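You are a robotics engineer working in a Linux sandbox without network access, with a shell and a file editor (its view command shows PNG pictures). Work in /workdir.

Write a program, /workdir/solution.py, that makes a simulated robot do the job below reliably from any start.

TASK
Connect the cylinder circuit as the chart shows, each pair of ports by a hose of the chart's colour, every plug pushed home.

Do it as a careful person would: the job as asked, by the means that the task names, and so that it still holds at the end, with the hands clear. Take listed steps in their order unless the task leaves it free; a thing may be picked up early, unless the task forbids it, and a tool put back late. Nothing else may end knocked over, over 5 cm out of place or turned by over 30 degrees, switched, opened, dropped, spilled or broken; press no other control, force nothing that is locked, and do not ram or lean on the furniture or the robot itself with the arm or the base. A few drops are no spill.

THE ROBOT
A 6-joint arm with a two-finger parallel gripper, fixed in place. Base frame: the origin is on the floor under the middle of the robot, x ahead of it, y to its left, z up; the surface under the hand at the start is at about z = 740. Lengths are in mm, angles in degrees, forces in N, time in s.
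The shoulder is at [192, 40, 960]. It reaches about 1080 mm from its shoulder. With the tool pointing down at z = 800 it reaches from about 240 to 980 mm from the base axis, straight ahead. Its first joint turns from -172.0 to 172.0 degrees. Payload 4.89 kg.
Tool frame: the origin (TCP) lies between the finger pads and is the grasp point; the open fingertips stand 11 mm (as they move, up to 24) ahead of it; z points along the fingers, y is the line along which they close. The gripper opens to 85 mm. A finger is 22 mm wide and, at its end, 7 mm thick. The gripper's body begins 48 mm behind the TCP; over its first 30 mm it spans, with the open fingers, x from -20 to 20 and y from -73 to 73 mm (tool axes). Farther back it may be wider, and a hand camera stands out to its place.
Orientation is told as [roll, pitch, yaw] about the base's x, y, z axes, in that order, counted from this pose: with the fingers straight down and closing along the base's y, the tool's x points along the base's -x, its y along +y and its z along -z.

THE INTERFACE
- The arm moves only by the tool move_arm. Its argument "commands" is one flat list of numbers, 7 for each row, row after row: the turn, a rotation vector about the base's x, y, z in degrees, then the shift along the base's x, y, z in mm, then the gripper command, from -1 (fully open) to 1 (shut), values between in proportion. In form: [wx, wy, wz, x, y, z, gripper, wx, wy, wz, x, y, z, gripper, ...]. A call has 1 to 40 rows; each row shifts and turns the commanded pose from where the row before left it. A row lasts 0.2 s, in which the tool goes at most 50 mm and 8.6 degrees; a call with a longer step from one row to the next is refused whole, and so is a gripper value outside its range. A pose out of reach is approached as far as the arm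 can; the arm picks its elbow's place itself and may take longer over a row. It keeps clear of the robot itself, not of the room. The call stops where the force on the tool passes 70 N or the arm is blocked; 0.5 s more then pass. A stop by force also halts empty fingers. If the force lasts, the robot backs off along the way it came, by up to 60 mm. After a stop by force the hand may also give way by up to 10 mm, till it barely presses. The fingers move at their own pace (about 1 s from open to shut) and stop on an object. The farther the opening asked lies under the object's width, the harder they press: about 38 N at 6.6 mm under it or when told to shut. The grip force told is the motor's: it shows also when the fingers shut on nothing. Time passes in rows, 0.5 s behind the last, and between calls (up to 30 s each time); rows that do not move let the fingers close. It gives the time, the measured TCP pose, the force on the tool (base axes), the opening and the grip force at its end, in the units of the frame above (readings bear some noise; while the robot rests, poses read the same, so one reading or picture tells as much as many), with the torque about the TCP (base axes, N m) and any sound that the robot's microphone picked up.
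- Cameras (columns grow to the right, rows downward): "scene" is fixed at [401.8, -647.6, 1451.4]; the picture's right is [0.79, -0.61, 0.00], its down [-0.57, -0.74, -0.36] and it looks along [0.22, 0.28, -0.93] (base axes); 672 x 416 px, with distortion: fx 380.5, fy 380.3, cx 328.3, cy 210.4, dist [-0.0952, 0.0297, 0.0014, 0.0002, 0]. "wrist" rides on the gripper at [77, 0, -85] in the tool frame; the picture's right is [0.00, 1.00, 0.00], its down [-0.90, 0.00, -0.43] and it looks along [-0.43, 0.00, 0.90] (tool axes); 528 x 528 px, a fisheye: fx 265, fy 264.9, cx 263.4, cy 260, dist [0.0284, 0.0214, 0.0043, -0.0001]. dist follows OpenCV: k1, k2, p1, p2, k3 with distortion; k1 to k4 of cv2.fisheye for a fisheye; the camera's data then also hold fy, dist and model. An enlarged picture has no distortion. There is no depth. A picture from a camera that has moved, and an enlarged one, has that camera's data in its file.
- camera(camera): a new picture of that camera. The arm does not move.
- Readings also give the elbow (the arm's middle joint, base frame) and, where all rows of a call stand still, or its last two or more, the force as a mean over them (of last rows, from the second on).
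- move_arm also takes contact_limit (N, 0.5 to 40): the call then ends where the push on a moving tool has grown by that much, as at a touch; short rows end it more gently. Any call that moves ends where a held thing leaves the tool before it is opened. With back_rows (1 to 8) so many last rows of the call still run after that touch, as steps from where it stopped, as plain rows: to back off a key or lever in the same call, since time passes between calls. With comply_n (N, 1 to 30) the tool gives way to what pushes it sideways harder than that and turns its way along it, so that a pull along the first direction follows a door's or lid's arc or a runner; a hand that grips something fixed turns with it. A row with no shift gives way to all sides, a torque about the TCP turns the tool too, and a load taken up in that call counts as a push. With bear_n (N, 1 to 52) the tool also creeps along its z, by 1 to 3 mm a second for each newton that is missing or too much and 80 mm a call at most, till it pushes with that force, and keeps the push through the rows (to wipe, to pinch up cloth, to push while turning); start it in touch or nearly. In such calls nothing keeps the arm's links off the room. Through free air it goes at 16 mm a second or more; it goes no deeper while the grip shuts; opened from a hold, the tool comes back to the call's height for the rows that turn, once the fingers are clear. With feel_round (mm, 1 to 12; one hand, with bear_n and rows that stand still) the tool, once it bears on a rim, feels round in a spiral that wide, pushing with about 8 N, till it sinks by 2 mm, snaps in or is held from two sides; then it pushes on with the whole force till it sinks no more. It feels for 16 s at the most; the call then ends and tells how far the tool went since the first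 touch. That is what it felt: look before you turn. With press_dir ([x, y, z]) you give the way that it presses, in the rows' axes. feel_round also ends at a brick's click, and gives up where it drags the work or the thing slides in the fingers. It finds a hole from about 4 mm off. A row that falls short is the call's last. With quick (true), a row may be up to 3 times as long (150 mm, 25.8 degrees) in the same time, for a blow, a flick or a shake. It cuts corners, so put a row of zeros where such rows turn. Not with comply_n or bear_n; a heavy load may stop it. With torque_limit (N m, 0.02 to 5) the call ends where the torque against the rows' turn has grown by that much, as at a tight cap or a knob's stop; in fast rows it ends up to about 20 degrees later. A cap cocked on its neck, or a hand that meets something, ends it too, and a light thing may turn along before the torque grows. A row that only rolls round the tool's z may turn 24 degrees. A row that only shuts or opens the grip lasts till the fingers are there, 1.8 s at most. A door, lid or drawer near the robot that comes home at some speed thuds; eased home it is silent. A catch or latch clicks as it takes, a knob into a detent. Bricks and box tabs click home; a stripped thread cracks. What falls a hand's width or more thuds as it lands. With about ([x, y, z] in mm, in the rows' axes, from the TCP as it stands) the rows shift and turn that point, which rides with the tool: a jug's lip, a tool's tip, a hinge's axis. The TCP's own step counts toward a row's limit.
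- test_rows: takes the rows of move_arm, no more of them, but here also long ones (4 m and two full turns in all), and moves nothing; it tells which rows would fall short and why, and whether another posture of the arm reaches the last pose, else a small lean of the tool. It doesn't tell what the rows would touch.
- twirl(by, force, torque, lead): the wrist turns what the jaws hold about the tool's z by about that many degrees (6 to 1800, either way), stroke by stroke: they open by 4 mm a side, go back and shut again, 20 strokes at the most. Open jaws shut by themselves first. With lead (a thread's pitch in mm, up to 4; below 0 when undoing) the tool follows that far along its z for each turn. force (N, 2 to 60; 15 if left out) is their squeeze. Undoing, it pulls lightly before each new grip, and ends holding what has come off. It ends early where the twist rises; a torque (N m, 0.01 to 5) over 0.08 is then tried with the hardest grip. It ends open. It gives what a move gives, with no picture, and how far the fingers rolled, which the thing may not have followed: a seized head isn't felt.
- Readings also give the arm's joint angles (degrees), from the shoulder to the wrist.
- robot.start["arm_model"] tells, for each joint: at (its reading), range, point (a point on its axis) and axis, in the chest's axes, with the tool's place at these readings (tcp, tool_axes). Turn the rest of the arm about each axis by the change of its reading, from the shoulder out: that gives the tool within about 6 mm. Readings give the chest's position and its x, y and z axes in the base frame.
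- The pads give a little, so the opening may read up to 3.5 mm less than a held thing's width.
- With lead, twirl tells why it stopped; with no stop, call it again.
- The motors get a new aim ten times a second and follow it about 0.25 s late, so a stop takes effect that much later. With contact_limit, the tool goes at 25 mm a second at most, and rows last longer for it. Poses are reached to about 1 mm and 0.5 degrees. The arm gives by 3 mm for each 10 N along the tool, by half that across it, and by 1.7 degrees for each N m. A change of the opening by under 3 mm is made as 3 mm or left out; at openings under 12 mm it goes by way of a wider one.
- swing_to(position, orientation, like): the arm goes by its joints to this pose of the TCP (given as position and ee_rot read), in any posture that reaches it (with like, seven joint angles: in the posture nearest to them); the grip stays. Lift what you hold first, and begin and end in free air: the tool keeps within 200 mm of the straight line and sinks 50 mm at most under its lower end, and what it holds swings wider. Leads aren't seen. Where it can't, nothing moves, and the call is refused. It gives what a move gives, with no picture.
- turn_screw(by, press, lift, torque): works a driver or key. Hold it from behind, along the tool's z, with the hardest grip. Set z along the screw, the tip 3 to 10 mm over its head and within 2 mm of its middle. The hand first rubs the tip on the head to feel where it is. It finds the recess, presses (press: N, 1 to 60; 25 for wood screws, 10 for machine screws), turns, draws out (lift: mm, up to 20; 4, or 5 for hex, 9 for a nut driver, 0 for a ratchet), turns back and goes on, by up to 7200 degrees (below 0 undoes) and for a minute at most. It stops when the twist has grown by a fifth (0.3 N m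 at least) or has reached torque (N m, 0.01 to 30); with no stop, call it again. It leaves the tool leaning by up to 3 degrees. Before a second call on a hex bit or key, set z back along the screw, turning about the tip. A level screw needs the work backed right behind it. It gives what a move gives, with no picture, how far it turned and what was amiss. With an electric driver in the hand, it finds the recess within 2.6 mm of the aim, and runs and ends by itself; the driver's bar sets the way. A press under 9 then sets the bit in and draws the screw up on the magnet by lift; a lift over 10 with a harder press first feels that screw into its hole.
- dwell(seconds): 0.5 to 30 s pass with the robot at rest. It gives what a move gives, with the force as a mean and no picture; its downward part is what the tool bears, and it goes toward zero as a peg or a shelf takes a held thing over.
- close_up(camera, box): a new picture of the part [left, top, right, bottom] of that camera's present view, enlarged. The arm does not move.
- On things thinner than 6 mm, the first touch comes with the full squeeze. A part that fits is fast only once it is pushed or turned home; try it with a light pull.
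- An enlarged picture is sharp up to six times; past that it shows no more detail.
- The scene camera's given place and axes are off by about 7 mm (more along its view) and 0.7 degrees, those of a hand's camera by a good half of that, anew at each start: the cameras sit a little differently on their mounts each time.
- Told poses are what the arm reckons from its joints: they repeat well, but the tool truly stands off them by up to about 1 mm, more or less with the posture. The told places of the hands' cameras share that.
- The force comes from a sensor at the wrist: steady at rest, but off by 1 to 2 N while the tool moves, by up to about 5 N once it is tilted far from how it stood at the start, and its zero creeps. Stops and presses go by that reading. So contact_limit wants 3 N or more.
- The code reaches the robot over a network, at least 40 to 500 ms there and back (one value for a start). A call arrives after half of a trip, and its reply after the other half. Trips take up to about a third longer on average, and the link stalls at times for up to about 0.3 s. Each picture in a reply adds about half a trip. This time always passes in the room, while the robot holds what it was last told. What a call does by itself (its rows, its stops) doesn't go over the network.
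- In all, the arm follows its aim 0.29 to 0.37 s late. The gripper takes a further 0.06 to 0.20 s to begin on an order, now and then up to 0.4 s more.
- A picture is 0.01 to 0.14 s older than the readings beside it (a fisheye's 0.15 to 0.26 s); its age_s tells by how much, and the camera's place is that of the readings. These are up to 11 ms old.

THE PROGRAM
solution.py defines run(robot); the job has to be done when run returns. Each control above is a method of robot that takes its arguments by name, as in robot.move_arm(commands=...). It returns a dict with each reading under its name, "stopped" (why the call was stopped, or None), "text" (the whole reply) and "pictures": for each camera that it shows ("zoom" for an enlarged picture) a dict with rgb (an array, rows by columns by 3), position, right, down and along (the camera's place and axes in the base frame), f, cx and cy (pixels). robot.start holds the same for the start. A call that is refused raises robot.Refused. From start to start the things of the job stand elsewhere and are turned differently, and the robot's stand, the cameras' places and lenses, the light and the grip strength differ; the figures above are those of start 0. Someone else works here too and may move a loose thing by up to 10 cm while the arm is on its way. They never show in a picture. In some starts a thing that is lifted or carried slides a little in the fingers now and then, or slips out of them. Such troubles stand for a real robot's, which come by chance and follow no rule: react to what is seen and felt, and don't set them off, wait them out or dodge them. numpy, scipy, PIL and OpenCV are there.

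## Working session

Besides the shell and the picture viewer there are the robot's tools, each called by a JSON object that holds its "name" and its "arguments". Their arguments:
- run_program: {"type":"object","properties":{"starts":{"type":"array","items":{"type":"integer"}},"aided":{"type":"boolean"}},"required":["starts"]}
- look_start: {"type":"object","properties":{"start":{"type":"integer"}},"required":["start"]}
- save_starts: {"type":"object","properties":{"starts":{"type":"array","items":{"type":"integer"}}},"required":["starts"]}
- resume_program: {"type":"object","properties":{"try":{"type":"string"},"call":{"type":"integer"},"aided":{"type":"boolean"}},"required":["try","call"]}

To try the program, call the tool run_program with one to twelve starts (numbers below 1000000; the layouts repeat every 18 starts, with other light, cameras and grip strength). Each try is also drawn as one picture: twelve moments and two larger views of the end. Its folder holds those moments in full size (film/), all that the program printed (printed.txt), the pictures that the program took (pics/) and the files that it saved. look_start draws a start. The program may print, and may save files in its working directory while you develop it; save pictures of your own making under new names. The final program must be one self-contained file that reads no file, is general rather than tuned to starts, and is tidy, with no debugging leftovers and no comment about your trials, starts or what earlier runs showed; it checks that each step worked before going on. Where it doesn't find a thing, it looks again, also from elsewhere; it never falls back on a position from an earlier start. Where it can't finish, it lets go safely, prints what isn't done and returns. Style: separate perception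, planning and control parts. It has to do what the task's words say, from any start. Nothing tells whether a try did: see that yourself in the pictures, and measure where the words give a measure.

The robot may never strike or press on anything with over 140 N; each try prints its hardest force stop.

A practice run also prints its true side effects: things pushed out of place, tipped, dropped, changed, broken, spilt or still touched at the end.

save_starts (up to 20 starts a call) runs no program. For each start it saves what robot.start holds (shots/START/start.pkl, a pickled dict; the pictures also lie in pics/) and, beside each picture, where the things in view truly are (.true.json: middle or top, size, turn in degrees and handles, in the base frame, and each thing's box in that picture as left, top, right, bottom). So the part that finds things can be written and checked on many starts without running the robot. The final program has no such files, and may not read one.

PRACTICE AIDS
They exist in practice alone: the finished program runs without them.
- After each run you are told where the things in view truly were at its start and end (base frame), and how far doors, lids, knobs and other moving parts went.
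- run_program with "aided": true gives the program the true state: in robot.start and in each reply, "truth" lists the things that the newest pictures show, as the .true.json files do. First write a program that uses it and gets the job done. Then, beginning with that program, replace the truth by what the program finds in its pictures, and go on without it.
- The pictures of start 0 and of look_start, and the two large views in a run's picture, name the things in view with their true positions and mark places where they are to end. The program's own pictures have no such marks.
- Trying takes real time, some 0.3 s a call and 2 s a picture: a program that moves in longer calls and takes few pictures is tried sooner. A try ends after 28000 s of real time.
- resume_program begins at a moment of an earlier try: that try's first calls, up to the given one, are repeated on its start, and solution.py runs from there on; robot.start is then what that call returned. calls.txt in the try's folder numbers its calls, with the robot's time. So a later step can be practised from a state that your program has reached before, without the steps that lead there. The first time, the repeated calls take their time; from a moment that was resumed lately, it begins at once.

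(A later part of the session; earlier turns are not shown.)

```bash
cd /workdir && cat src/30_plan.py
```

```text
# =============================================================================
# Planning
# =============================================================================

LOOK = unit([-0.17, 0.0, 1.0])    # the camera's ray that the fingers leave free, in the tool frame
PAD_HALF, PAD_END = 11.0, 24.0
APPROACH, HOVER, RETREAT = 35.0, 50.0, 45.0
RELEASE_GAP = 24.0
OVERRUN = 0.5                     # of the way by which a plug comes in from the side, to brush hoses off the port
TETHER = 265.0                    # how far a plug may go from the other end of its hose
HANG, HANG_ASIDE = 268.0, 40.0    # the far tip of a hose that hangs from an upright plug: under it, and off the hand
LAID = 225.0                      # from a port to the loose plug of a hose that is laid out straight


def hold_rotation(axis, side, lean):
    """Tool axes with the fingers at `lean` to a plug's axis and the hand on the given side of it."""
    c, s = np.cos(np.radians(lean))[..., None], np.sin(np.radians(lean))[..., None]
    x, z = s * axis + c * side, c * axis - s * side
    return np.stack([x, np.cross(z, x), z], -1)


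@dataclass
class Hold:
    """How a plug sits between the pads: its centre in the tool frame and its angle to the fingers."""
    centre: np.ndarray
    lean: float
    backwards: bool = False       # the camera is on the hose's side

    @classmethod
    def planned(cls, lean, depth, backwards=False):
        """The pads' lowest corner `depth` under the plug's axis, and their edge clear of a port's collar."""
        acute = np.radians(min(lean, 180 - lean, 89))
        if lean <= 55:
            along = min(-2.5, SEATED - 3 - (depth + 7.8) * np.tan(acute))
        else:
            behind = depth / np.tan(acute)
            along = (behind - min(depth * np.tan(acute), 2 * PAD_HALF / np.sin(acute) - behind)) / 2
        sign = 1 if lean <= 90 else -1
        hold = cls(np.array([-sign * PAD_HALF, 0, PAD_END]), lean, backwards)
        hold.centre += depth * hold.side - sign * along * hold.forward
        return hold

    @property
    def forward(self):
        return np.array([np.sin(np.radians(self.lean)), 0, np.cos(np.radians(self.lean))])

    @property
    def side(self):
        return np.cross((0, 1, 0), self.forward)

    @property
    def axis(self):
        return -self.forward if self.backwards else self.forward

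    @property
    def tip(self):
        return self.centre + TIP_END * self.axis

    @property
    def pushable(self):
        """Whether the plug can go home before the pads meet the port's collar."""
        corner, lean = np.array([-PAD_HALF, 0, PAD_END]) - self.centre, np.radians(self.lean)
        edge = corner @ self.axis + min((4.5 - corner @ self.side) * np.tan(lean), 2 * PAD_HALF * np.sin(lean))
        return not self.backwards and 20 < self.lean < 60 and edge < SEATED + 0.5

    def pose(self, centre, axis, side):
        """The tool pose(s) that put the held plug at a place."""
        rot = hold_rotation(-axis if self.backwards else axis, side, np.asarray(self.lean))
        return centre - rot @ self.centre, rot


# Holds with their costs: those that can push a plug home, and all that can move one.
PUSH_HOLDS = [(Hold.planned(lean, depth), abs(lean - 38) / 10 + (6 - depth) * 1.2)
              for lean in (30, 35, 40, 45, 50) for depth in (6.0, 4.5)]
ANY_HOLDS = [(Hold.planned(lean, depth, backwards), abs(lean - 80) / 40 + (6 - depth) * 0.8)
             for lean in range(30, 131, 20) for depth in (6.0, 4.0) for backwards in (False, True)]
USUAL_HOLD = Hold.planned(42, 6.0)
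SIDES = level(np.arange(0, 360, 10.0))    # of a port, on which the hand may stand


@dataclass
class Grasp:
    cost: float
    hold: Hold
    pos: np.ndarray
    rot: np.ndarray
    gap: float
    way: np.ndarray               # from where the fingers come, and whither they lift

    @property
    def above(self):
        return self.pos + APPROACH * self.way


class Hand:
    """The hand's shape at one opening, as points on its outside and as boxes."""

    def __init__(self, gap):
        boxes = hand_boxes(gap)
        fine = [0, 1, 4, 5]
        camera = (63, 101, -16, 16, -114, -79)
        drum = np.concatenate([level(np.arange(0, 360, 20.0)) * 40 + z * UP for z in range(-97, -200, -17)])
        self.fingers = np.concatenate([self.edges(box, 4) for box in boxes[fine]])
        self.body = np.concatenate([drum] + [self.edges(box, 12) for box in (*np.delete(boxes, fine, 0), camera)])
        self.boxes = np.vstack([boxes, camera, (-38, 38, -38, 38, -200, -97)])

    @staticmethod
    def edges(box, step):
        limits = np.reshape(box, (3, 2))
        points = lattice(*(np.linspace(low, high, int((high - low) / step) + 2) for low, high in limits))
        return points[np.isclose(points[..., None], limits).any(2).sum(1) >= 2]


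def place(points, pos, rot):
    """Tool-frame points in the base frame, for a stack of poses."""
    return points @ np.swapaxes(rot, -1, -2) + pos[..., None, :]


def clutter_of(plugs, but=None):
    """Hoses and loose plugs as rows of x, y, z, radius. The hose right behind plug `but` is left out."""
    rows = []
    for plug in plugs:
        if plug.hose is not None and len(plug.hose):
            hose = plug.hose
            if but is not None and but in (plug, plug.partner):
                hose = hose[np.linalg.norm(hose - but.centre, axis=1) > 45]
            rows.append(np.c_[hose, np.full(len(hose), HOSE_RADIUS)])
        if plug is not but and plug.port is None:
            along = np.arange(-20, 25, 4.0)
            rows.append(np.c_[plug.at(along), np.interp(along, (-20, -8, 8, 16), (3, BODY_RADIUS, BODY_RADIUS, 3))])
    return merged(rows)


def merged(clutters):
    rows = np.concatenate([np.zeros((0, 4)), *clutters])
    return rows[np.unique(np.rint(rows / (4, 4, 4, 1)), axis=0, return_index=True)[1]]


def off_clutter(points, clutter):
    """Distances to the nearest clutter, in as many dimensions as the points have."""
    size = points.shape[-1]
    return cKDTree(clutter[:, :size]).query(points)[0] if len(clutter) else np.full(points.shape[:-1], np.inf)


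def wrap_cost(hose_way):
    """For each side of a port, the cost of having the hand where its plug's hose runs to."""
    return 2 * (np.abs(wrap(heading(SIDES) - heading(-hose_way))) / 100) ** 3


def coil_cost(change):
    """The cost of turning a plug about the vertical while its hose is fast at the other end."""
    return 1.5 * (np.abs(change) / 100) ** 3


class Planner:
    def __init__(self, kinematics, terrain):
        self.kinematics, self.terrain = kinematics, terrain
        self.pairs = {}               # port -> the port that the chart joins it to
        self.hands = {}
        self.rng = np.random.default_rng(1)

    def hand(self, gap):
        gap = round(gap)
        if gap not in self.hands:
            self.hands[gap] = Hand(gap)
        return self.hands[gap]

    def room(self, pos, rot, gap):
        """By how much the hand and the wrist clear the rigid things; negative if out of reach."""
        _, ok, links = self.kinematics.solve(pos, rot)
        hand, room = self.hand(gap), np.full(len(pos), -np.inf)
        if ok.any():
            parts = ((place(hand.fingers, pos[ok], rot[ok]), 1.5, 0), (place(hand.body, pos[ok], rot[ok]), 7, 5),
                     (links[ok], 55, 62))
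            room[ok] = np.min([(points[..., 2] - self.terrain.height(points, margin)).min(1) - keep
                               for points, margin, keep in parts], 0)
        return room

    def headroom(self, pos, rot, gap):
        """By how much the hand is above all that the seated plugs' hoses can reach."""
        hand = self.hand(gap)
        points = place(np.concatenate([hand.fingers[::7], hand.body[::3]]), pos, rot)
        return (points[..., 2] - self.terrain.canopy(points)).min(-1)

    def winding(self, pos, rot):
        """The hand's turn about the vertical, counted through the wrist's range without a jump."""
        joints = self.kinematics.solve(pos, rot)[0]
        return joints[..., 0] - joints[..., 5]

    def snags(self, pos, rot, gap, clutter, margin=1.0):
        """How much of the clutter lies in the hand: in the fingers, and in the rest of it. Plugs count most."""
        boxes, counts = self.hand(gap).boxes, np.zeros((len(pos), 2))
        for i, (p, r) in enumerate(zip(pos, rot)):
            near = clutter[np.linalg.norm(clutter[:, :3] - p, axis=1) < 200]
            local = ((near[:, :3] - p) @ r)[:, None]
            apart = np.linalg.norm(local - np.clip(local, boxes[:, ::2], boxes[:, 1::2]), axis=2)
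            inside = ramp(apart - near[:, 3:], margin + 1, margin - 2)
            counts[i] = (near[:, 3] / HOSE_RADIUS) @ np.c_[inside[:, [0, 1, 4, 5]].max(1), inside.max(1)]
        return counts - counts[:, :1] * (0, 1)

    def viewpoints(self, target, wishes, distance, now, facing=None):
        """Tool poses that see a target from well-spread directions near the wished rays (and hand yaw)."""
        tilt, bearing, yaw, near = lattice(np.arange(0, 56, 11), np.arange(0, 360, 20), np.arange(0, 360, 30),
                                           (1.3, 1.0, 0.8, 0.65)).T
        rays = level(bearing) * np.sin(np.radians(tilt))[:, None] - np.outer(np.cos(np.radians(tilt)), UP)
        rot = tool_rotation(np.outer(yaw, UP))
        axes = np.cross(rot @ LOOK, rays)
        angles = np.arccos(np.clip(np.sum(rot @ LOOK * rays, 1, keepdims=True), -1, 1))
        rot = Rotation.from_rotvec(unit(axes) * angles).as_matrix() @ rot
        pos = target - rays * (distance * near)[:, None] - rot @ CAMERA_AT
        joints, ok, _ = self.kinematics.solve(pos, rot)
        sight = target - rays[:, None] * np.arange(14, 200, 4.0)[:, None]
        ok &= pos[:, 2] > np.maximum(self.terrain.board.table + 170, self.terrain.canopy(pos) + 35)
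        hidden = np.any(sight[..., 2] < self.terrain.height(sight, 3), 1)
        cost = np.where(ok, 6 * np.abs(1 - near) + 6 * hidden, np.inf)
        if facing is not None:
            cost += np.abs(wrap(yaw - facing)) / 15
        last, poses = self.kinematics.solve(*now)[0], []
        for wish in wishes:
            total = cost + np.degrees(np.arccos(np.clip(rays @ unit(wish), -1, 1))) / 8
            total += np.abs(joints - last).sum(1) / 150 + np.abs(joints[:, 5]) / 200
            order = np.argsort(total)[:60]
            order = order[np.isfinite(total[order]) & (self.room(pos[order], rot[order], FULL_GAP) > 15)
                          & (self.headroom(pos[order], rot[order], FULL_GAP) > 0)]
            if len(order):
                poses.append((pos[order[0]], rot[order[0]]))
                last = joints[order[0]]
                cost = cost + 8 * ramp(rays @ rays[order[0]], np.cos(np.radians(30)), np.cos(np.radians(15)))
        return poses

    def grasps(self, plug, holds, clutter, daring):
        """The best ways to take a plug in each of the holds; `daring` lets dearer ones have their turn."""
        top = unit(UP - plug.axis * plug.axis[2] + (1e-3, 0, 0))
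        top = unit(top - plug.axis * (top @ plug.axis))
        rolls = np.array([0, 7, 14, 25, 40, 60, 80, 100, 125, 150, 175])
        roll, skew = lattice(np.r_[rolls, -rolls[1:]], (0, -8, 8, -16, 16)).T
        sides = np.outer(np.cos(np.radians(roll)), top) + np.outer(np.sin(np.radians(roll)), np.cross(plug.axis, top))
        axes = (np.outer(np.cos(np.radians(skew)), plug.axis)
                + np.sin(np.radians(skew))[:, None] * np.cross(sides, plug.axis))
        upright = plug.axis[2] < -0.9
        ways = np.tile(UP, (len(sides), 1)) if upright else sides
        found = []
        for hold, extra in holds:
            centred, rot = hold.pose(plug.centre, axes, sides)
            options = []
            for gap, aside, price in ((27, 0, 0.0), (21, 0, 1.2), (27, 4, 1.5), (27, -4, 1.5)):
                if (aside and upright) or any(grasp.cost < extra + price for grasp in options):
                    break
                pos = centred + aside * rot[..., 1]
                room = np.minimum(self.room(pos, rot, gap), self.room(pos + APPROACH * ways, rot, gap))
                fit = np.flatnonzero((room > -0.5) & (np.abs(skew) < (1 if upright else 2 * gap - 36 - 4 * abs(aside))))
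                snags = sum(self.snags(pos[fit] + lift * ways[fit], rot[fit], gap, clutter) for lift in (0, 10))
                snags[:, 0] += self.snags(pos[fit], rot[fit], 16, clutter)[:, 0]
                cost = (extra + price + np.abs(skew[fit]) / 4 + 3 * (top[2] - sides[fit, 2])
                        + np.abs(roll[fit]) / 15 * top[2] ** 2 + snags @ (0.5, 0.06))
                cost += daring * self.rng.random(len(fit))
                options += [Grasp(c, hold, pos[i], rot[i], gap, ways[i])
                            for c, i, jam in zip(cost, fit, snags[:, 0]) if jam < 12 + 4 * daring]
            found += sorted(options, key=lambda grasp: grasp.cost)[:2]
        return sorted(found, key=lambda grasp: grasp.cost)

    def drape_cost(self, port):
        """A finished loop falls away from the hand: for each side, the cost of its falling over free ports."""
        board = self.terrain.board
        start, end = board.port(port), board.port(self.pairs[port])
        normal, half = unit(np.cross(UP, end - start)), np.linalg.norm(end - start) / 2
        places = np.array([board.port(name) for name in self.pairs]) - (start + end) / 2
        out, along = places @ normal, places @ unit(end - start)
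        covered = (np.hypot(out / 140, along / (half + 25)) < 1) & (np.abs(out) > 1)
        bias = np.sign(out) @ (covered & [name not in self.terrain.seated for name in self.pairs])
        return 0.5 * (abs(bias) - bias * SIDES @ normal)

    def stances(self, hold, port, clutter):
        """For each side of a port: the hand's pose with the held plug home, and the cost of that pose."""
        pos, rot = hold.pose(self.terrain.board.port(port) + SEATED * UP, -UP, SIDES)
        stations = (pos + 2 * UP, pos + HOVER * UP, pos - RETREAT * rot[..., 2])
        room = np.min([self.room(p, rot, RELEASE_GAP) for p in stations] + [self.room(pos - UP, rot, 14) + 2], 0)
        snags = sum(self.snags(p, rot, RELEASE_GAP, clutter, margin) for p in stations[:2] for margin in (2, 12))
        cost = snags @ (0.08, 0.08) + 2 * ramp(np.abs(self.kinematics.solve(pos, rot)[0][:, 5]), 150, 170)
        return pos, rot, np.where(room > -1, cost + self.drape_cost(port), np.inf)

    def hover(self, hold, pos, rot, clutter, wary=False):
        """Where to come down for a stance: over the port, or beside hoses that the plug would press on to it."""
        mouth = pos + rot @ hold.centre - SEATED * UP
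        shifts = np.vstack([np.zeros(3), 18 * SIDES[::3], 28 * SIDES[::3]])
        low = clutter[np.abs(clutter[:, 2] - mouth[2] - 30) < 32]
        cost = 3 * ramp(off_clutter((mouth + shifts)[:, :2], low), 22, 10) + np.linalg.norm(shifts, axis=1) / 28
        if wary:
            cost += np.r_[9, self.rng.random(len(shifts) - 1)]
        rots = np.tile(rot, (len(shifts), 1, 1))
        free = self.terrain.height(mouth + shifts, 10) < mouth[2] + 0.5
        free &= self.terrain.height(mouth - OVERRUN * shifts, 10) < mouth[2] + 0.5
        for share, height in ((1, HOVER), (1, HOME_DEPTH), (-OVERRUN, HOME_DEPTH)):
            free &= self.room(pos + share * shifts + height * UP, rots, 14) > 0
        return pos + shifts[np.argmin(np.where(free, cost, np.inf))] + HOVER * UP

    def insertions(self, hold, port, tether, clutter, start, wary=False):
        """The best tool poses for coming down to a port, as (cost, position, axes).

        After a failure, `wary` turns the hand to another side and has the plug come in from beside the port.
        """
        pos, rot, cost = self.stances(hold, port, clutter)
        cost = cost + wrap_cost(tether - self.terrain.board.port(port))
        cost += coil_cost(self.winding(pos, rot) - self.winding(*start))
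        if wary:
            cost += 3 * ramp(SIDES @ start[1] @ hold.side, 0.8, 0.95)
        return [(cost[i], self.hover(hold, pos[i], rot[i], clutter, wary), rot[i])
                for i in np.argsort(cost)[:8] if np.isfinite(cost[i])]

    def first_grasp(self, plug, ports, clutter, others, daring):
        """The best grasp from which a whole hose can be lifted and laid from one of its ports, or None."""
        for grasp in self.grasps(plug, PUSH_HOLDS, clutter, daring)[:4]:
            if self.laying((grasp.above, grasp.rot), grasp.hold, ports, others, 0):
                return grasp
        return None

    def second_grasp(self, plug, port, tether, clutter, others, daring):
        """The best grasp from which a hose's loose end can go straight into the port, or None."""
        options = [(grasp.cost + cost, grasp, pos, rot)
                   for grasp in self.grasps(plug, PUSH_HOLDS, clutter, daring)[:10]
                   for cost, pos, rot in self.insertions(grasp.hold, port, tether, others, (grasp.pos, grasp.rot))[:3]]
        for cost, grasp, pos, rot in sorted(options, key=lambda option: option[0])[:12]:
            if cost < 25 + 5 * daring and self.carry((grasp.above, grasp.rot), (pos, rot), grasp.hold, tether, others):
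                return grasp
        return None

    def handiness(self, centres, bearing, dip, scatter, clutter):
        """The cost of taking plugs that come to lie about so, and the tool's poses for it."""
        cost = 0.0
        for along, aside, swing, price in ((-1.2, 0, 0, 3), (0.5, 1, 25, 3), (0.5, -1, -25, 3), (0, 0, 0, 12)):
            axes = unit(level(bearing + swing) - dip * UP)
            at = centres + scatter * (along * level(bearing) + aside * level(bearing + 90))
            at[:, 2] = self.terrain.height(at) + BODY_RADIUS + 1 + 9 * dip
            pos, rot = USUAL_HOLD.pose(at, axes, unit(UP - axes * axes[:, 2:]))
            cost = cost + price * (self.room(pos, rot, 27) < 0)
        return cost + self.snags(pos, rot, 27, clutter, 8) @ (0.08, 0.08), pos, rot

    def landings(self, hold, ports, clutter):
        """Ways to lay a hose out from either port, as (cost, port, stance, where to set the other plug down).

        The more the hose has to twist round the hand, the nearer and the more aslant that plug ends up.
        """
        terrain, table, options = self.terrain, self.terrain.board.table, []
        side, twist, reach = lattice(np.arange(len(SIDES)), np.arange(-80, 81, 20), (LAID - 35, LAID)).T
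        side = side.astype(int)
        bearing = heading(-SIDES[side]) + twist
        ways, aside = level(bearing), level(bearing + 90)
        drawn = np.minimum(reach, LAID - 0.6 * np.abs(twist)) - 15
        scatter = lattice((-22, 0, 22), (-22, 0, 22))
        for first, second in (ports, ports[::-1]):
            mouth = terrain.board.port(first)
            aims = mouth + reach[:, None] * ways
            aims[:, 2] = terrain.height(aims) + BODY_RADIUS + 3
            spots = mouth + drawn[:, None] * ways - 0.2 * twist[:, None] * aside
            cost, pos, rot = self.handiness(spots, bearing + 0.43 * twist, 0.3, 20, clutter)
            for weight, places in ((1.0, spots), (0.5, aims)):
                near = places[:, None] + scatter[:, :1] * ways[:, None] + scatter[:, 1:] * aside[:, None]
                bad = (terrain.height(near, 14) > table + 12) + 0.3 * (terrain.height(near, 3) > table + 1)
                bad += 2.0 * (terrain.from_edge(near) < 30) + ramp(off_clutter(near[..., :2], clutter), 32, 16)
                cost += weight * (10 * bad.mean(1) + ramp(terrain.from_edge(places), 130, 50))
            line = mouth + np.linspace(0.2, 0.9, 8)[:, None, None] * (spots - mouth)
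            cost += 3 * ramp(off_clutter(line[..., :2], clutter), 25, 8).mean(0)
            cost += (LAID - reach) / 25 + 1.5 * (twist / 80) ** 2
            end_pos, end_rot, price = self.stances(USUAL_HOLD, second, clutter)
            price = price + wrap_cost(mouth - terrain.board.port(second))
            cost += (price + coil_cost(self.winding(end_pos, end_rot) - self.winding(pos, rot)[:, None])).min(1)
            pos, rot, price = self.stances(hold, first, clutter)
            options += [(c, first, (pos[i], rot[i]), aim)
                        for c, i, aim in zip(cost + price[side], side, aims) if np.isfinite(c)]
        return options

    def laying(self, start, hold, ports, clutter, daring):
        """How to lift a hose clear, set its hanging plug down and draw the held one over a port.

        Gives the port, the other plug's place and the path, or None.
        """
        terrain = self.terrain
        heights = terrain.board.table + np.array([360, 440, 540])
        options = [(cost + np.linalg.norm((spot - start[0])[:2]) / 120 + daring * self.rng.random(), port, stance, spot)
                   for cost, port, stance, spot in self.landings(hold, ports, clutter)]

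        def trouble(pos, rot):
            held = place(hold.centre[None], pos, rot)[:, 0]
            tip = held - np.outer(HANG + 70 * (1 + (rot @ hold.axis)[:, 2]), UP)
            hanging = tip[:, 2] > terrain.board.table
            low = hanging & (tip[:, 2] < terrain.height(tip, 30) + 5) | (off_clutter(tip, clutter) < 35)
            moves = np.linalg.norm(np.diff(held[:, :2], axis=0), axis=1)
            return (low | ~hanging | (terrain.from_edge(held) < 10))[1:] @ moves / 25 + len(pos) / 15

        for _, port, (pos, rot), spot in sorted(options, key=lambda option: option[0])[:30]:
            way = unit((spot - terrain.board.port(port)) * (1, 1, 0))
            pivot = spot + TIP_END * way - (BODY_RADIUS + 3) * UP
            end = self.hover(hold, pos, rot, clutter) + rot @ hold.centre - pivot
            share = np.linspace(0, 1, 24)[:, None]
            angle, radius = share * np.arccos(unit(end)[2]), HANG + share * (np.linalg.norm(end) - HANG)
            arc = pivot + radius * (np.cos(angle) * UP + np.sin(angle) * unit(end * (1, 1, 0))) - rot @ hold.centre
            arc += (1 - share) * HANG_ASIDE * (rot @ hold.side)
            arc_rot = np.tile(rot, (len(arc), 1, 1))
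            paths = (path[:2] for path in self.paths(start, (arc[0], rot), hold.centre, heights, 18, 5))
            paths = [path for path in paths if self.passable(*path, 14)] if self.passable(arc, arc_rot, 14) else []
            if paths:
                lift, lift_rot = min(paths, key=lambda path: trouble(*path))
                return port, spot, (np.vstack([lift, arc[1:]]), np.concatenate([lift_rot, arc_rot[1:]]))
        return None

    def resting_places(self, hold, start, tether, clutter):
        """Tool poses over places where a leaning grasp can take the held plug, as (cost, position, axes)."""
        board = self.terrain.board
        u, v, bearing = lattice(np.arange(-380, 381, 20), np.arange(-160, 200, 20), np.arange(0, 360, 20)).T
        centres, axes = board.world(np.stack([u, v, 0 * u + BODY_RADIUS + 1.5 - PORT_HEIGHT], 1)), level(bearing)
        away = np.linalg.norm(centres - tether, axis=1)
        ok = (self.terrain.height(centres, 30) < board.table + 1) & (self.terrain.from_edge(centres) > 70)
        ok &= (away < TETHER - 15) & (away > 50)
        centres, axes, bearing = centres[ok], axes[ok], bearing[ok]
        pos, rot = hold.pose(centres, axes, UP)
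        cost = np.linalg.norm(pos - start[0], axis=1) / 60 + coil_cost(self.winding(pos, rot) - self.winding(*start))
        cost += 1 - np.sum(axes * unit(centres - tether), 1) + 5 * ramp(off_clutter(centres, clutter), 45, 15)
        cost += 2 * ramp(np.linalg.norm(pos - start[0], axis=1), 50, 35)
        for swing in (-25, 0, 25):
            outward = unit((centres - self.kinematics.base) * (1, 1, 0))
            cost += 4 * ~self.kinematics.solve(*USUAL_HOLD.pose(centres + 20 * outward, level(bearing + swing), UP))[1]
        order = np.argsort(np.where(self.kinematics.solve(pos, rot)[1], cost, np.inf))[:200]
        pos, rot = pos[order], rot[order]
        cost = cost[order] + self.handiness(centres[order], bearing[order], 0, 10, clutter)[0]
        room = np.minimum(self.room(pos, rot, RELEASE_GAP), self.room(pos + APPROACH * UP, rot, RELEASE_GAP))
        return [(cost[i], pos[i] + APPROACH * UP, rot[i]) for i in np.argsort(cost) if room[i] > 0]

    def relocation(self, plug, tether, clutter, others, daring):
        """The best grasp for only laying the plug somewhere handier, or None."""
        options = [(grasp.cost + cost, grasp, pos, rot)
                   for grasp in self.grasps(plug, ANY_HOLDS, clutter, daring)[:16]
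                   for cost, pos, rot in self.resting_places(grasp.hold, (grasp.pos, grasp.rot), tether, others)[:2]]
        for _, grasp, pos, rot in sorted(options, key=lambda option: option[0])[:12]:
            if self.carry((grasp.above, grasp.rot), (pos, rot), grasp.hold, tether, others):
                return grasp
        return None

    def rise(self, point, rot, about, height):
        """How far the tool's point `about` can go up to a height in a line, which slants where reach is short."""
        outward = unit((point - self.kinematics.base) * (1, 1, 0))
        ways = UP - np.outer((0, 0.2, -0.2, 0.45, -0.45, 0.8), outward)
        lines = point + ways[:, None] * np.linspace(0, max(height - point[2], 0), 12)[:, None]
        ok = self.kinematics.solve(lines + 8 * UP - rot @ about, np.tile(rot, (*lines.shape[:2], 1, 1)))[1]
        counts = np.cumprod(ok[:, 1:], 1).sum(1)
        return lines[counts.argmax(), counts.max()]

    def paths(self, start, goal, about, heights, step, spin):
        """Paths that take the tool's point `about` up, across and down: positions, axes, and which go across."""
        (p0, r0), (p1, r1) = start, goal
        p0, p1 = p0 + r0 @ about, p1 + r1 @ about
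        a0, a1 = tool_angles(r0), tool_angles(r1)
        change = wrap(a1 - a0)
        change[2] += 360 * np.rint((self.winding(*goal) - self.winding(*start) - change[2]) / 360)
        tops = [(height, self.rise(p0, r0, about, height), self.rise(p1, r1, about, height)) for height in heights]
        for pull, (height, *ends) in itertools.product((0, 70, -70, 140, 220), tops):
            via = (ends[0] + ends[1]) / 2
            via = via + max(height - via[2], 0) * UP - pull * unit((via - self.kinematics.base) * (1, 1, 0))
            corners = np.array([p0, ends[0], via, ends[1], p1])
            shares = np.array([0, 0, 0.5, 1, 1])
            effort = np.maximum(np.linalg.norm(np.diff(corners, axis=0), axis=1) / step,
                                np.diff(shares) * np.linalg.norm(change) / spin)
            knots = np.r_[0, np.cumsum(np.ceil(effort))] + np.arange(5) * 1e-6
            ticks = np.arange(1, max(knots[-1], 1.5))
            rot = tool_rotation(a0 + np.outer(np.interp(ticks, knots, shares), change))
            pos = np.stack([np.interp(ticks, knots, c) for c in corners.T], 1) - rot @ about
            yield pos, rot, (ticks >= knots[1] - 0.5) & (ticks <= knots[3] + 0.5)

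    def passable(self, pos, rot, gap):
        joints, ok, _ = self.kinematics.solve(pos, rot)
        return ok.all() and np.all(np.abs(np.diff(joints, axis=0)) < 35) and self.room(pos, rot, gap).min() > 0

    def travel(self, start, goal, gap):
        """The path for the empty hand that keeps best over the hoses, or None."""
        heights = self.terrain.board.table + np.array([170, 220, 275, 350, 120])
        best, least = None, np.inf
        for pos, rot, across in self.paths(start, goal, np.zeros(3), heights, 42, 7.5):
            depth = np.maximum(-self.headroom(pos[across], rot[across], gap), 0).sum()
            if depth < least and self.passable(pos, rot, gap):
                best, least = (pos, rot), depth
            if least == 0:
                break
        return best

    def carry(self, start, goal, hold, tether, clutter):
        """A path for a held plug that neither pulls on its hose nor ploughs through others, or None."""
        heights = self.terrain.board.table + np.array([60, 115, 150, 185])
        best, least = None, np.inf
        for count, (pos, rot, _) in enumerate(self.paths(start, goal, hold.centre, heights, 14, 5)):
            if best is not None and count % len(heights) == 0:
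                break
            plug = place(hold.centre + np.outer((-CONE_END, 0, TIP_END), hold.axis), pos, rot)
            low = (plug[..., 2] - self.terrain.height(plug, 14)).min(1)
            if not self.passable(pos, rot, 14) or low.min() < min(12, low[0] - 1, low[-1] - 1):
                continue
            reach = np.linalg.norm(plug[:, 0] - tether, axis=1)
            cost = max(reach.max() - max(TETHER - 25, reach[0], reach[-1]), 0) / 4 + len(pos) / 30
            cost += (self.snags(pos[::2], rot[::2], 14, clutter) @ (0.1, 0.05)).sum()
            if cost < least:
                best, least = (pos, rot), cost
        return best
```

```bash
cd /workdir && cat src/40_control.py src/45_eyes.py; ls -la runs/011_start2; cat dev/debug.py
```

```text
# =============================================================================
# Control
# =============================================================================

GIVE, SIDE_GIVE = 0.3, 0.15       # mm that the arm yields for each N along and across a plug


class Setback(Exception):
    """A step did not work out; the job looks again and goes on."""


class Arm:
    """The robot's motions, with its latest readings."""

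    def __init__(self, robot):
        self.robot = robot
        self.grip = -1.0
        self.sounds = []
        self.note(robot.start)

    def note(self, reply):
        self.pos, self.rot = np.array(reply["position"], float), tool_rotation(reply["ee_rot"])
        self.force, self.gap = np.array(reply["wrist_force"], float), reply["finger_gap"]
        self.stopped = reply["stopped"]

    def call(self, control, **arguments):
        try:
            reply = getattr(self.robot, control)(**arguments)
        except self.robot.Refused as refusal:
            raise Setback(f"the robot refused: {refusal}") from None
        if reply.get("heard"):
            self.sounds.append(str(reply["heard"]))
        return reply

    def heard(self, sound, since):
        return any(sound in entry for entry in self.sounds[since:])

    @property
    def pose(self):
        return self.pos, self.rot

    def point(self, local):
        return self.pos + self.rot @ local

    def send(self, steps, rest=0, **options):
        """Run rows of turn and shift, then `rest` still ones; gives whether all of them ran."""
        steps = np.vstack([np.reshape(steps, (-1, 6)), np.zeros((rest, 6))])
        rows = np.c_[steps, np.full(len(steps), self.grip)]
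        for first in range(0, len(rows), 40):
            self.note(self.call("move_arm", commands=rows[first:first + 40].round(3).ravel().tolist(), **options))
            if self.stopped:
                return False
        return True

    def follow(self, pos, rot, rest=1, **options):
        pos, rot = np.vstack([self.pos, pos]), np.concatenate([self.rot[None], rot])
        turns = Rotation.from_matrix(rot[1:] @ np.swapaxes(rot[:-1], 1, 2)).as_rotvec(degrees=True)
        steps = np.hstack([turns, np.diff(pos, axis=0)])
        parts = np.ceil(np.linalg.norm(steps.reshape(-1, 2, 3), axis=2) / (8.4, 49)).max(1).clip(1).astype(int)
        return self.send(np.repeat(steps / parts[:, None], parts, axis=0), rest, **options)

    def straight(self, pos, rot=None, step=15.0, **options):
        """Go in a line to a pose, at most `step` in a row."""
        turning = Rotation.from_matrix((self.rot if rot is None else rot) @ self.rot.T).as_rotvec(degrees=True)
        count = int(max(np.linalg.norm(pos - self.pos) / step, np.linalg.norm(turning) / 5)) + 1
        return self.send(np.tile(np.r_[turning, pos - self.pos] / count, (count, 1)), **options)

    def shift(self, by, step=15.0, **options):
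        return self.straight(self.pos + by, None, step, **options)

    def open(self, gap):
        grip = 1 - 2 * gap / FULL_GAP
        if grip != self.grip:
            self.grip = grip
            self.send([], rest=1)

    def swing(self, pos, rot, joints):
        self.note(self.call("swing_to", position=pos.tolist(), orientation=tool_angles(rot).tolist(),
                            like=np.insert(joints, 2, 0).tolist()))

    def picture(self, camera, box=None):
        if box is None:
            return self.call("camera", camera=camera)["pictures"][camera]
        return self.call("close_up", camera=camera, box=box)["pictures"]["zoom"]


class Hands:
    """Planned motions: travel, pick up, carry, push home, let go."""

    def __init__(self, arm, planner):
        self.arm, self.planner = arm, planner
        self.hold = None
        self.misses = []              # by how much the ports lay off their aim: ahead and aside

    def move(self, pos, rot):
        """Follow a path, feeling the way wherever hoses may stand; turn back if the hand is held up."""
        arm, start = self.arm, self.arm.pose
        among = self.planner.headroom(pos, rot, arm.gap) < 0
        for rows in np.split(np.arange(len(pos)), np.flatnonzero(np.diff(among)) + 1):
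            guard = {"contact_limit": 12} if among[rows[0]] else {}
            if not arm.follow(pos[rows], rot[rows], rest=2 if rows[-1] == len(pos) - 1 else 0, **guard):
                arm.send([], rest=4)
                break
        self.check_held()
        turned = Rotation.from_matrix(rot @ arm.rot.T).magnitude()
        off = np.linalg.norm(pos - arm.pos, axis=1) + 1.5 * np.degrees(turned)
        if off[-1] > 9:
            back = np.arange(off.argmin())[::-1]
            arm.follow(np.vstack([pos[back], start[0]]), np.concatenate([rot[back], start[1][None]]), contact_limit=25)
            raise Setback("the arm was held up")

    def travel(self, pos, rot):
        """Bring the empty hand to a pose."""
        arm, planner = self.arm, self.planner
        path = planner.travel(arm.pose, (pos, rot), arm.gap)
        if path is None:
            safe = planner.terrain.board.table + 350
            arm.shift(max(safe - arm.pos[2], 0) * UP, 40)
            middle = planner.kinematics.base + 520 * unit((pos - planner.kinematics.base) * (1, 1, 0))
            middle[2] = safe + 50
            upright = tool_rotation([0, 0, heading(middle - planner.kinematics.base)])
            arm.swing(middle, upright, planner.kinematics.solve(middle, upright)[0])
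            path = planner.travel(arm.pose, (pos, rot), arm.gap)
        if path is None:
            raise Setback("there is no way for the hand")
        self.move(*path)

    def take(self, grasp):
        """From above a plug: go down, shut the fingers and lift."""
        arm = self.arm
        clear = arm.straight(grasp.pos + 9 * grasp.way, grasp.rot, 5, contact_limit=6)
        if not (clear and arm.straight(grasp.pos, grasp.rot, 1.5, contact_limit=4)):
            if (arm.pos - grasp.pos) @ grasp.way > 3:
                raise Setback("something is in the fingers' way")
            arm.shift(0.8 * grasp.way)
        arm.open(0)
        if not 11.5 < arm.gap < 15.6:
            raise Setback("the fingers did not shut on the plug alone")
        self.hold = Hold(grasp.hold.centre + (grasp.pos - arm.pos) @ arm.rot * (1, 0, 1),
                         grasp.hold.lean, grasp.hold.backwards)
        arm.straight(grasp.above, grasp.rot, 5, rest=2, contact_limit=25)
        self.check_held()

    def check_held(self):
        if self.hold is not None and self.arm.gap < 11.5:
            if self.arm.gap < 1.5:
                self.hold = None
            raise Setback("the plug slipped out")

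    def carry(self, options, tether, clutter):
        """Take the held plug to the first of the poses that it can get to; gives that pose."""
        for _, pos, rot in options[:12]:
            path = self.planner.carry(self.arm.pose, (pos, rot), self.hold, tether, clutter)
            if path is not None:
                self.move(*path)
                return pos, rot
        raise Setback("there is no way to carry the plug")

    def push_home(self, mouth, offsets):
        """Try the held plug's tip at offsets from a port's mouth; where it sinks in, push until it snaps."""
        arm, tip = self.arm, self.hold.tip
        side = unit(arm.rot @ self.hold.side * (1, 1, 0))
        rot = self.hold.pose(mouth, -UP, side)[1]
        plane = np.array([side, rot[:, 1]])
        usual = np.median(self.misses[-5:], axis=0) if self.misses else 0
        self.brush(mouth - rot @ tip + 2.5 * UP, rot)
        for offset in offsets:
            aim = mouth + np.add(offset, usual) @ plane - rot @ tip
            arm.straight(aim + 7 * UP, rot, 9, rest=2, contact_limit=8)
            self.check_held()
            free = arm.force
            arm.straight(aim - 7 * UP, rot, 1.5, rest=2, contact_limit=12)
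            entered = mouth[2] - arm.point(tip)[2] > 2.8
            miss = plane @ (arm.point(tip) - mouth + SIDE_GIVE * (arm.force - free))
            if entered and self.press(mouth, side, free):
                self.misses.append(miss)
                return True
            arm.shift((max(mouth[2] - arm.point(tip)[2], 0) + GIVE * max(arm.force[2] - free[2], 0) + 5) * UP, 5)
            if entered:
                break
        return False

    def brush(self, pos, rot):
        """If the hand waits to one side of a pose, come down there and sweep through it, pushing hoses away."""
        aside = (self.arm.pos - pos) * (1, 1, 0)
        if np.linalg.norm(aside) > 10 and self.arm.straight(pos + aside, rot, 5, contact_limit=6):
            self.arm.straight(pos - OVERRUN * aside, rot, 3, contact_limit=5)

    def press(self, mouth, side, free):
        """Push a plug that has entered its port, giving way sideways so that it does not bind."""
        arm, since = self.arm, len(self.arm.sounds)

        def to_go():
            return HOME_DEPTH - (mouth[2] - arm.point(self.hold.tip)[2])

        def ease():
            return SIDE_GIVE * (arm.force - free) * (1, 1, 0)

        arm.shift(ease() - 0.7 * side - (to_go() + 2) * UP, 1.5, contact_limit=18)
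        for _ in range(8):
            if arm.heard("snap", since) or arm.force[2] - free[2] > 30 or to_go() < -2.5:
                break
            arm.shift(ease() - 1.6 * UP, rest=2)
        if arm.heard("snap", since):
            arm.shift(ease() + GIVE * max(arm.force[2] - free[2] - 3, 0) * UP)
        return arm.heard("snap", since)

    def put_down(self, tether, clutter):
        """Lay the held plug on the table, where it is easy to take."""
        pos, rot = self.carry(self.planner.resting_places(self.hold, self.arm.pose, tether, clutter), tether, clutter)
        self.arm.straight(pos - (APPROACH - 10) * UP, rot, 5, contact_limit=6)
        self.arm.straight(pos - APPROACH * UP, rot, 2, contact_limit=4)

    def lower(self):
        """Bring the held plug down as far as there is room, wherever it is."""
        arm, terrain = self.arm, self.planner.terrain
        arm.shift(max(60 - terrain.from_edge(arm.pos), 0) * terrain.board.axes[:, 1], contact_limit=10)
        drops = np.arange(4, 600, 4.0)
        pos, rot = arm.pos - np.outer(drops, UP), np.tile(arm.rot, (len(drops), 1, 1))
        tip = pos + arm.rot @ self.hold.tip
        free = (self.planner.room(pos, rot, RELEASE_GAP) > 1) & (tip[:, 2] > terrain.height(tip, 3) + 6)
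        arm.shift(-4 * np.cumprod(free).sum() * UP, contact_limit=5)

    def let_go(self):
        """Open, draw the fingers off along their own line, and rise from among the hoses."""
        arm = self.arm
        arm.open(max(RELEASE_GAP, arm.gap))
        self.hold = None
        for way in (-arm.rot[:, 2], unit(UP - arm.rot[:, 2]), UP):
            line = arm.pos + np.outer(np.linspace(0.3, 1, 4) * RETREAT, way)
            if way is UP or self.planner.room(line, np.tile(arm.rot, (4, 1, 1)), arm.gap).min() > -1:
                arm.shift(RETREAT * way, contact_limit=5)
                break
        for limit in (5, 5, 25):
            rise = 5 - self.planner.headroom(arm.pos, arm.rot, arm.gap)
            if rise < 5 or arm.shift(rise * UP, contact_limit=limit):
                break
            self.shed()

    def shed(self):
        """Slacken a hose that hangs on the hand, and point the fingers down so that it slides off."""
        arm = self.arm
        upright = tool_rotation([0, 0, tool_angles(arm.rot)[2]])
        pos = arm.pos - 12 * UP
        if self.planner.room(np.array([pos, pos]), np.array([arm.rot, upright]), arm.gap).min() > 0:
            arm.shift(-12 * UP, contact_limit=8)
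            arm.straight(pos, upright, contact_limit=10)


class Eyes:
    """Takes the hand camera to where it is needed and finds things with it."""

    def __init__(self, hands):
        self.hands, self.arm, self.planner = hands, hands.arm, hands.planner
        first = self.arm.robot.start["pictures"]["wrist"]
        self.lens = View(moved(first, -self.arm.pos @ self.arm.rot, self.arm.rot.T))    # in the tool frame
        self.mount, self.balance = np.zeros(6), None

    @property
    def terrain(self):
        return self.planner.terrain

    def snap(self, target, radius=None):
        """A picture from where the hand is: all the camera sees, or a close-up round a target."""
        arm, box = self.arm, None
        if radius is not None:
            seen = (target - arm.pos) @ arm.rot
            half = int(max(self.lens.focal[0] * radius / np.linalg.norm(seen - self.lens.origin), 44))
            half = min(half, 150)
            x, y = np.clip(self.lens.project(seen), half, (self.lens.width - half, self.lens.height - half))
            box = [int(x) - half, int(y) - half, int(x) + half, int(y) + half]
        picture = dict(arm.picture("wrist", box), **{key: self.lens.picture[key] for key in CAMERA_KEYS})
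        return View(moved(picture, *arm.pose), self.mount, self.balance, target, (*arm.pose, arm.gap))

    def views(self, target, radius, wishes, distance, facing=None):
        """Pictures of a place from about the wished directions."""
        views = []
        for pose in self.planner.viewpoints(target, wishes, distance, self.arm.pose, facing):
            try:
                self.hands.travel(*pose)
            except Setback:
                continue
            views.append(self.snap(target, radius))
        return views

    def slants(self, tilt, bearings):
        """Rays tilted from straight down, by their headings in the board's frame."""
        return [level(self.terrain.board.yaw + b) * np.tan(np.radians(tilt)) - UP for b in bearings]

    def find_board(self):
        """Locate the board, and calibrate the camera's mount on its ports."""
        board = self.rough_board()
        self.planner.terrain = Terrain(board, (-200, 0))
        for view in self.views(board.world((0, -20, 0)), None, [-UP], 380):
            board = align_ports(view, spot_board(view) or board)
            self.planner.terrain = Terrain(board, find_front_edge(view, board))
        middle = board.world((0, 10, 0))
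        views = self.views(middle, 150, [-UP] + self.slants(38, [180]), 290, board.yaw + 180)
        views += self.views(middle, 150, self.slants(38, [90]), 290, board.yaw + 90)
        views += self.views(middle, 150, self.slants(38, [0]) + [-UP], 290, board.yaw)
        seen = [sight_ports(view, align_ports(view, board)) for view in views]
        if sum(len(ports) > 3 for ports in seen) < 3:
            raise Setback("the board's ports are not found")
        for _ in range(2):
            board, self.mount, miss = calibrate(views, seen, board, self.mount)
            seen = [sight_ports(view, board, 2.0) for view in views]
        if miss > 0.6:
            raise Setback("the board's ports do not fit")
        self.terrain.board, self.terrain.maps = board, {}
        self.balance = grey_balance(views[0], board)

    def rough_board(self):
        arm, kinematics = self.arm, self.planner.kinematics
        for camera in ("scene", "wrist"):
            board = spot_board(View(arm.picture(camera)))
            if board is not None:
                return board
        for bearing in (-40, 0, -80, 40, 80):
            pos = kinematics.base * (1, 1, 0) + 560 * level(bearing) + (TABLE_GUESS + 400) * UP
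            rot = tool_rotation([0, 0, bearing])
            arm.swing(pos, rot, kinematics.solve(pos, rot)[0])
            board = spot_board(View(arm.picture("wrist"))) or spot_board(View(arm.picture("scene")))
            if board is not None:
                return board
        raise Setback("the board is not found")

    def find_chart(self):
        """The hoses that the chart shows, once two pictures agree on them."""
        board, readings = self.terrain.board, []
        for u, bearing in ((0, 90), (0, 70), (0, 110), (-120, 90), (120, 90), (0, 90)):
            for view in self.views(board.world((u, 270, 60)), 205, self.slants(44, [bearing]), 420):
                reading = read_chart(view, board.table)
                if reading is not None:
                    self.terrain.chart, self.terrain.maps = reading[0], {}
                    if reading[1] in readings:
                        return reading[1]
                    readings.append(reading[1])
        if not readings:
            raise Setback("the chart is not found")
        return max(readings, key=len)

    def survey(self, target, radius, turned=0):
        views = self.views(target, radius, self.slants(24, np.array([90, 210, 330]) + turned), 200 + radius)
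        return Sight(views, self.terrain).survey() if len(views) > 1 else []

    def inspect(self, plug):
        """Fit a plug anew in close-ups from above and from both sides; gives those views."""
        across = np.cross(UP, unit(plug.axis * (1, 1, 0) + (1e-3, 0, 0)))
        views = self.views(plug.centre, 50, [across - UP, -across - UP], 300)
        self.refit(plug, views)
        return views

    def refit(self, plug, views):
        fitted = Sight(views, self.terrain).fit_body(plug.colour, plug.centre, plug.axis) if views else None
        if fitted is None or fitted.score < 0.4:
            raise Setback("the plug is not where it was")
        plug.centre, plug.axis, plug.score = fitted.centre, fitted.axis, fitted.score
        sharpen(plug, views)

    def check_hold(self):
        """Measure how the plug really sits in the fingers."""
        hold = self.hands.hold
        tip, lean, score = fit_held(self.snap(self.arm.point(hold.centre + 2 * hold.axis), 29), hold.centre, hold.lean)
        if score > 0.3:
            hold.lean = lean
            hold.centre = tip - TIP_END * hold.axis

    def find_mouth(self, port):
        """Where a port is, seen from just over it if nothing hides it."""
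        mouth = self.terrain.board.port(port)
        ring = find_ring(self.snap(mouth, 22), mouth, 2.5)
        return mouth if ring is None else ring

    def overview(self):
        """The ports whose mouths can be seen, and the views that show them."""
        board = self.terrain.board
        views = self.views(board.world((0, 10, 0)), 185, self.slants(22, (90, 210, 330)), 390)
        return {port for view in views for port in sight_ports(view, board, 2.0)}, views

    def seat_height(self, port, views):
        """How far a port's plug is from home, by a closer look if the views leave a doubt; None if it is out."""
        plug = self.terrain.seated_plug(port)
        height, score = fit_height(plug, views)
        if height > 1.0 or score < 0.35:
            views = self.views(plug.centre, 40, self.slants(44, (30, 150, 270)), 300)
            if any(port in sight_ports(view, self.terrain.board, 2.0) for view in views):
                return None
            if len(views) > 1:
                height = fit_height(plug, views)[0]
        return height
total 17512
drwxr-xr-x  4 agent agent     4096 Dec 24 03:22 .
drwxr-xr-x 27 agent agent     4096 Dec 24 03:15 ..
-rw-r--r--  1 agent agent     2896 Jan  1  1970 calls.txt
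drwxr-xr-x  2 agent agent     4096 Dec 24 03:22 film
-rw-r--r--  1 agent agent  1371236 Jan  1  1970 film.png
-rw-r--r--  1 agent agent     4989 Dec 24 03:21 log.txt
drwxr-xr-x  2 agent agent     4096 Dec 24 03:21 pics
-rw-r--r--  1 agent agent        0 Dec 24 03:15 printed.txt
-rw-r--r--  1 agent agent 10139580 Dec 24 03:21 rec.pkl
-rw-r--r--  1 agent agent   100325 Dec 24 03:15 solution.py
-rw-r--r--  1 agent agent   391739 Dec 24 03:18 x0055.png
-rw-r--r--  1 agent agent   392542 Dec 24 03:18 x0058.png
-rw-r--r--  1 agent agent   390527 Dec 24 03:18 x0061.png
-rw-r--r--  1 agent agent   375502 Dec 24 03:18 x0064.png
-rw-r--r--  1 agent agent   382942 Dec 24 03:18 x0067.png
-rw-r--r--  1 agent agent   396883 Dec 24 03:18 x0070.png
-rw-r--r--  1 agent agent   402510 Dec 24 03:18 x0073.png
-rw-r--r--  1 agent agent   393957 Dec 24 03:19 x0085.png
-rw-r--r--  1 agent agent   411825 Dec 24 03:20 x0119.png
-rw-r--r--  1 agent agent   406261 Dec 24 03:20 x0122.png
-rw-r--r--  1 agent agent   399844 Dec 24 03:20 x0125.png
-rw-r--r--  1 agent agent   386103 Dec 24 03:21 x0128.png
-rw-r--r--  1 agent agent   376078 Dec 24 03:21 x0131.png
-rw-r--r--  1 agent agent   378063 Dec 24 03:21 x0134.png
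-rw-r--r--  1 agent agent   381169 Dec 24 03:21 x0137.png
-rw-r--r--  1 agent agent   385479 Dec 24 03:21 x0149.png
# ---- development logger ----
import pickle, time, traceback, functools
np.set_printoptions(precision=1, suppress=True, linewidth=200)
class D: link=None; ff=0; calls=0; pics=0; t=0; job=None; truth=None; rec=[]; cpu=time.process_time()
def log(*a):
    with open('log.txt','a') as f: print('%4d %4.0f'%(D.calls,D.t),*a,file=f)
def loc(p):
    return D.job.terrain.board.local(p).round(1)
def pl(p):
    b=D.job.terrain.board
    return '%s%s h%d e%d s%.2f%s'%(p.colour[:3],loc(p.centre),wrap(heading(p.axis)-b.yaw),np.degrees(np.arcsin(p.axis[2])),p.score,'' if not p.partner else ' L%.2f%s'%(p.sureness,'>'+p.partner.port if p.partner.port else ''))
def tr(c):
    t=[x for x in (D.truth or []) if 'plug' in x['name'] and np.linalg.norm(np.array(x['centre'])-c)<12]
    if not t: return ''
    x=min(t,key=lambda x:np.linalg.norm(np.array(x['centre'])-c))
    return 'TRUE-est %s yaw %s tilt %s'%((np.array(x['centre'])-c)@D.job.terrain.board.axes,x.get('yaw'),x.get('tilt'))
class Spy:
    def __init__(s,r): s.r=r; s.start=r.start; s.Refused=r.Refused
    def __getattr__(s,n):
        def f(**k):
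            D.calls+=1; r=getattr(s.r,n)(**k); D.t=r.get('t',D.t)
            D.ff=r.get('finger_force',D.ff)
            if r.get('truth'): D.truth=r['truth']
            if r.get('heard'): log('   HEARD',r['heard'])
            if r.get('stopped') and not ('changed by as much' in r['stopped'] and getattr(D,'trace',0)): log('   STOP',n,k.get('contact_limit'),r['stopped'][:90],r.get('wrist_force'))
            if getattr(D,'trace',0) and 'position' in r:
                h=D.job.hands.hold
                log('     ',(r['position']+tool_rotation(r['ee_rot'])@h.tip-D.ref)@D.ax,np.array(r['wrist_force'])@D.ax,r['finger_gap'],'stop' if r['stopped'] else '')
            return r
        return f
def hook(cls,name,after=None,before=None):
    f=getattr(cls,name)
    @functools.wraps(f)
    def g(self,*a,**k):
        if before: before(self,*a,**k)
        r=f(self,*a,**k)
        if after: after(self,r,*a,**k)
        return r
    setattr(cls,name,g)
def keep(tag,**k):
    D.rec.append(dict(tag=tag,call=D.calls,**k))
def vd(v):
    p=dict(v.picture); p['rgb']=cv2.imencode('.png',np.asarray(p['rgb'],np.uint8))[1]
    return dict(pic=p,target=v.target,hand=v.hand)
def _snap(e,v,target,radius=None):
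    T=e.terrain
    keep('view',view=vd(v),radius=radius,mount=e.mount,balance=e.balance,terrain=(T.board.origin,T.board.yaw,T.front_edge,None if T.chart is None else (T.chart.origin,T.chart.yaw),dict(T.seated)),
         hold=None if e.hands.hold is None else dict(e.hands.hold.__dict__),truth=D.truth)
hook(Eyes,'snap',_snap)
hook(Eyes,'find_board',lambda e,r:log('board',e.terrain.board,e.mount.round(2),e.terrain.front_edge))
hook(Eyes,'find_chart',lambda e,r:log('chart',len(r),loc(e.terrain.chart.origin)))
def _sur(e,r,target,*a,**k):
    log('survey',loc(target),'|'.join(pl(p) for p in r if not p.port and (D.link is None or p.colour==D.link[2]))); keep('survey',plugs=[(p.colour,p.centre,p.axis,p.score,p.port,p.hose,None if p.partner is None else r.index(p.partner)) for p in r])
hook(Eyes,'survey',_sur)
hook(Eyes,'refit',lambda e,r,p,v:log('  fit',len(v),pl(p),tr(p.at(2.5))))
hook(Job,'advance',before=lambda j,l:(D.link!=l and log('=====',l),setattr(D,'link',l)))
hook(Job,'recover',before=lambda j,s:log('SETBACK',s))
def _take(h,g):
    log('  take lean %d back %d gap %d cost %.1f'%(g.hold.lean,g.hold.backwards,g.gap,g.cost),'rpy',tool_angles(g.rot),'q',h.planner.kinematics.solve(g.pos,g.rot)[0])
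hook(Hands,'take',lambda h,r,g:log('  held',h.arm.gap,D.ff,h.hold.centre-g.hold.centre),_take)
def _push(h,m,o):
    s=unit(h.arm.rot@h.hold.side*(1,1,0)); b=D.job.terrain.board; n=min(PORTS,key=lambda n:np.linalg.norm(b.port(n)-m)); y=np.cross(s,UP)
    log('  push',n,'h',int(wrap(heading(s)-b.yaw)),'from',((h.arm.point(h.hold.tip)-m)@b.axes)[:2].round(),'ring-model',np.array([(m-b.port(n))@s,(m-b.port(n))@y]),tr(h.arm.point(h.hold.centre+2.5*h.hold.axis))); D.trace=1; D.ref=m; D.ax=np.array([s,y,UP]).T
_fh=fit_held
def fit_held(v,c,l):
    t,l2,s=_fh(v,c,l); H=Hold(c,l); d=t-H.tip; log('  hold lean %.1f'%l2,'dtip',np.array([d@H.axis,d@H.side,d[1]]),'s%.2f'%s); return t,l2,s
hook(Hands,'put_down',lambda h,r,*a:log('  PUT DOWN at',loc(h.arm.point(h.hold.centre))))
hook(Eyes,'overview',lambda e,r:log('review: unseen',[p for p in PORTS if p not in r[0] and p not in e.terrain.seated],'LOST',[p for p in r[0] if p in e.terrain.seated]))
def _rv(j,r):
    log('loops','|'.join('%s-%s n%d top%d'%(l[0][-2:],l[1][-2:],len(x),loc(x[:,:3])[:,2].max()) for l,x in j.lying.items() if j.done(l))); keep('lying',lying=dict(j.lying))
hook(Job,'review',_rv)
def _lay(p,r,start,hold,*a):
    if r and D.job.hands.hold is not None:
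        b=p.terrain.board; log('  LAY',r[0],'spot',loc(r[1]),'phi %d side %d'%(wrap(heading(r[1]-b.port(r[0]))-b.yaw),wrap(heading(r[2][1][-1]@hold.side)-b.yaw)),'rows',len(r[2][0]),'top %d'%(r[2][0][:,2].max()-b.table))
hook(Planner,'laying',_lay)
hook(Job,'reseat',before=lambda j,l,p:log('RESEAT',p))
_fhh=fit_height
def fit_height(p,v):
    r=_fhh(p,v)
    if r[0]>1 or r[1]<.35 or v[0].scale(p.centre)>2.5: log('  HEIGHT',p.port,len(v),'%.2f s%.2f'%r,'close' if v[0].scale(p.centre)>2.5 else '',tr(p.at(2.5)))
    return r
hook(Job,'lay_anew',before=lambda *a:log('LAY ANEW'))
hook(Hands,'shed',before=lambda h:log('SHED',h.arm.force))
hook(Hands,'push_home',lambda *a:setattr(D,'trace',0),_push)
hook(Hands,'let_go',before=lambda h:setattr(D,'trace',0))
def run(robot):
    D.job=job=Job(Spy(robot))
    try: job.run()
    except BaseException:
        log(traceback.format_exc()); print(traceback.format_exc()[-600:])
    finally:
        log('END cpu %.0f'%(time.process_time()-D.cpu),'missing',job.missing()); pickle.dump(D.rec,open('rec.pkl','wb'))
```

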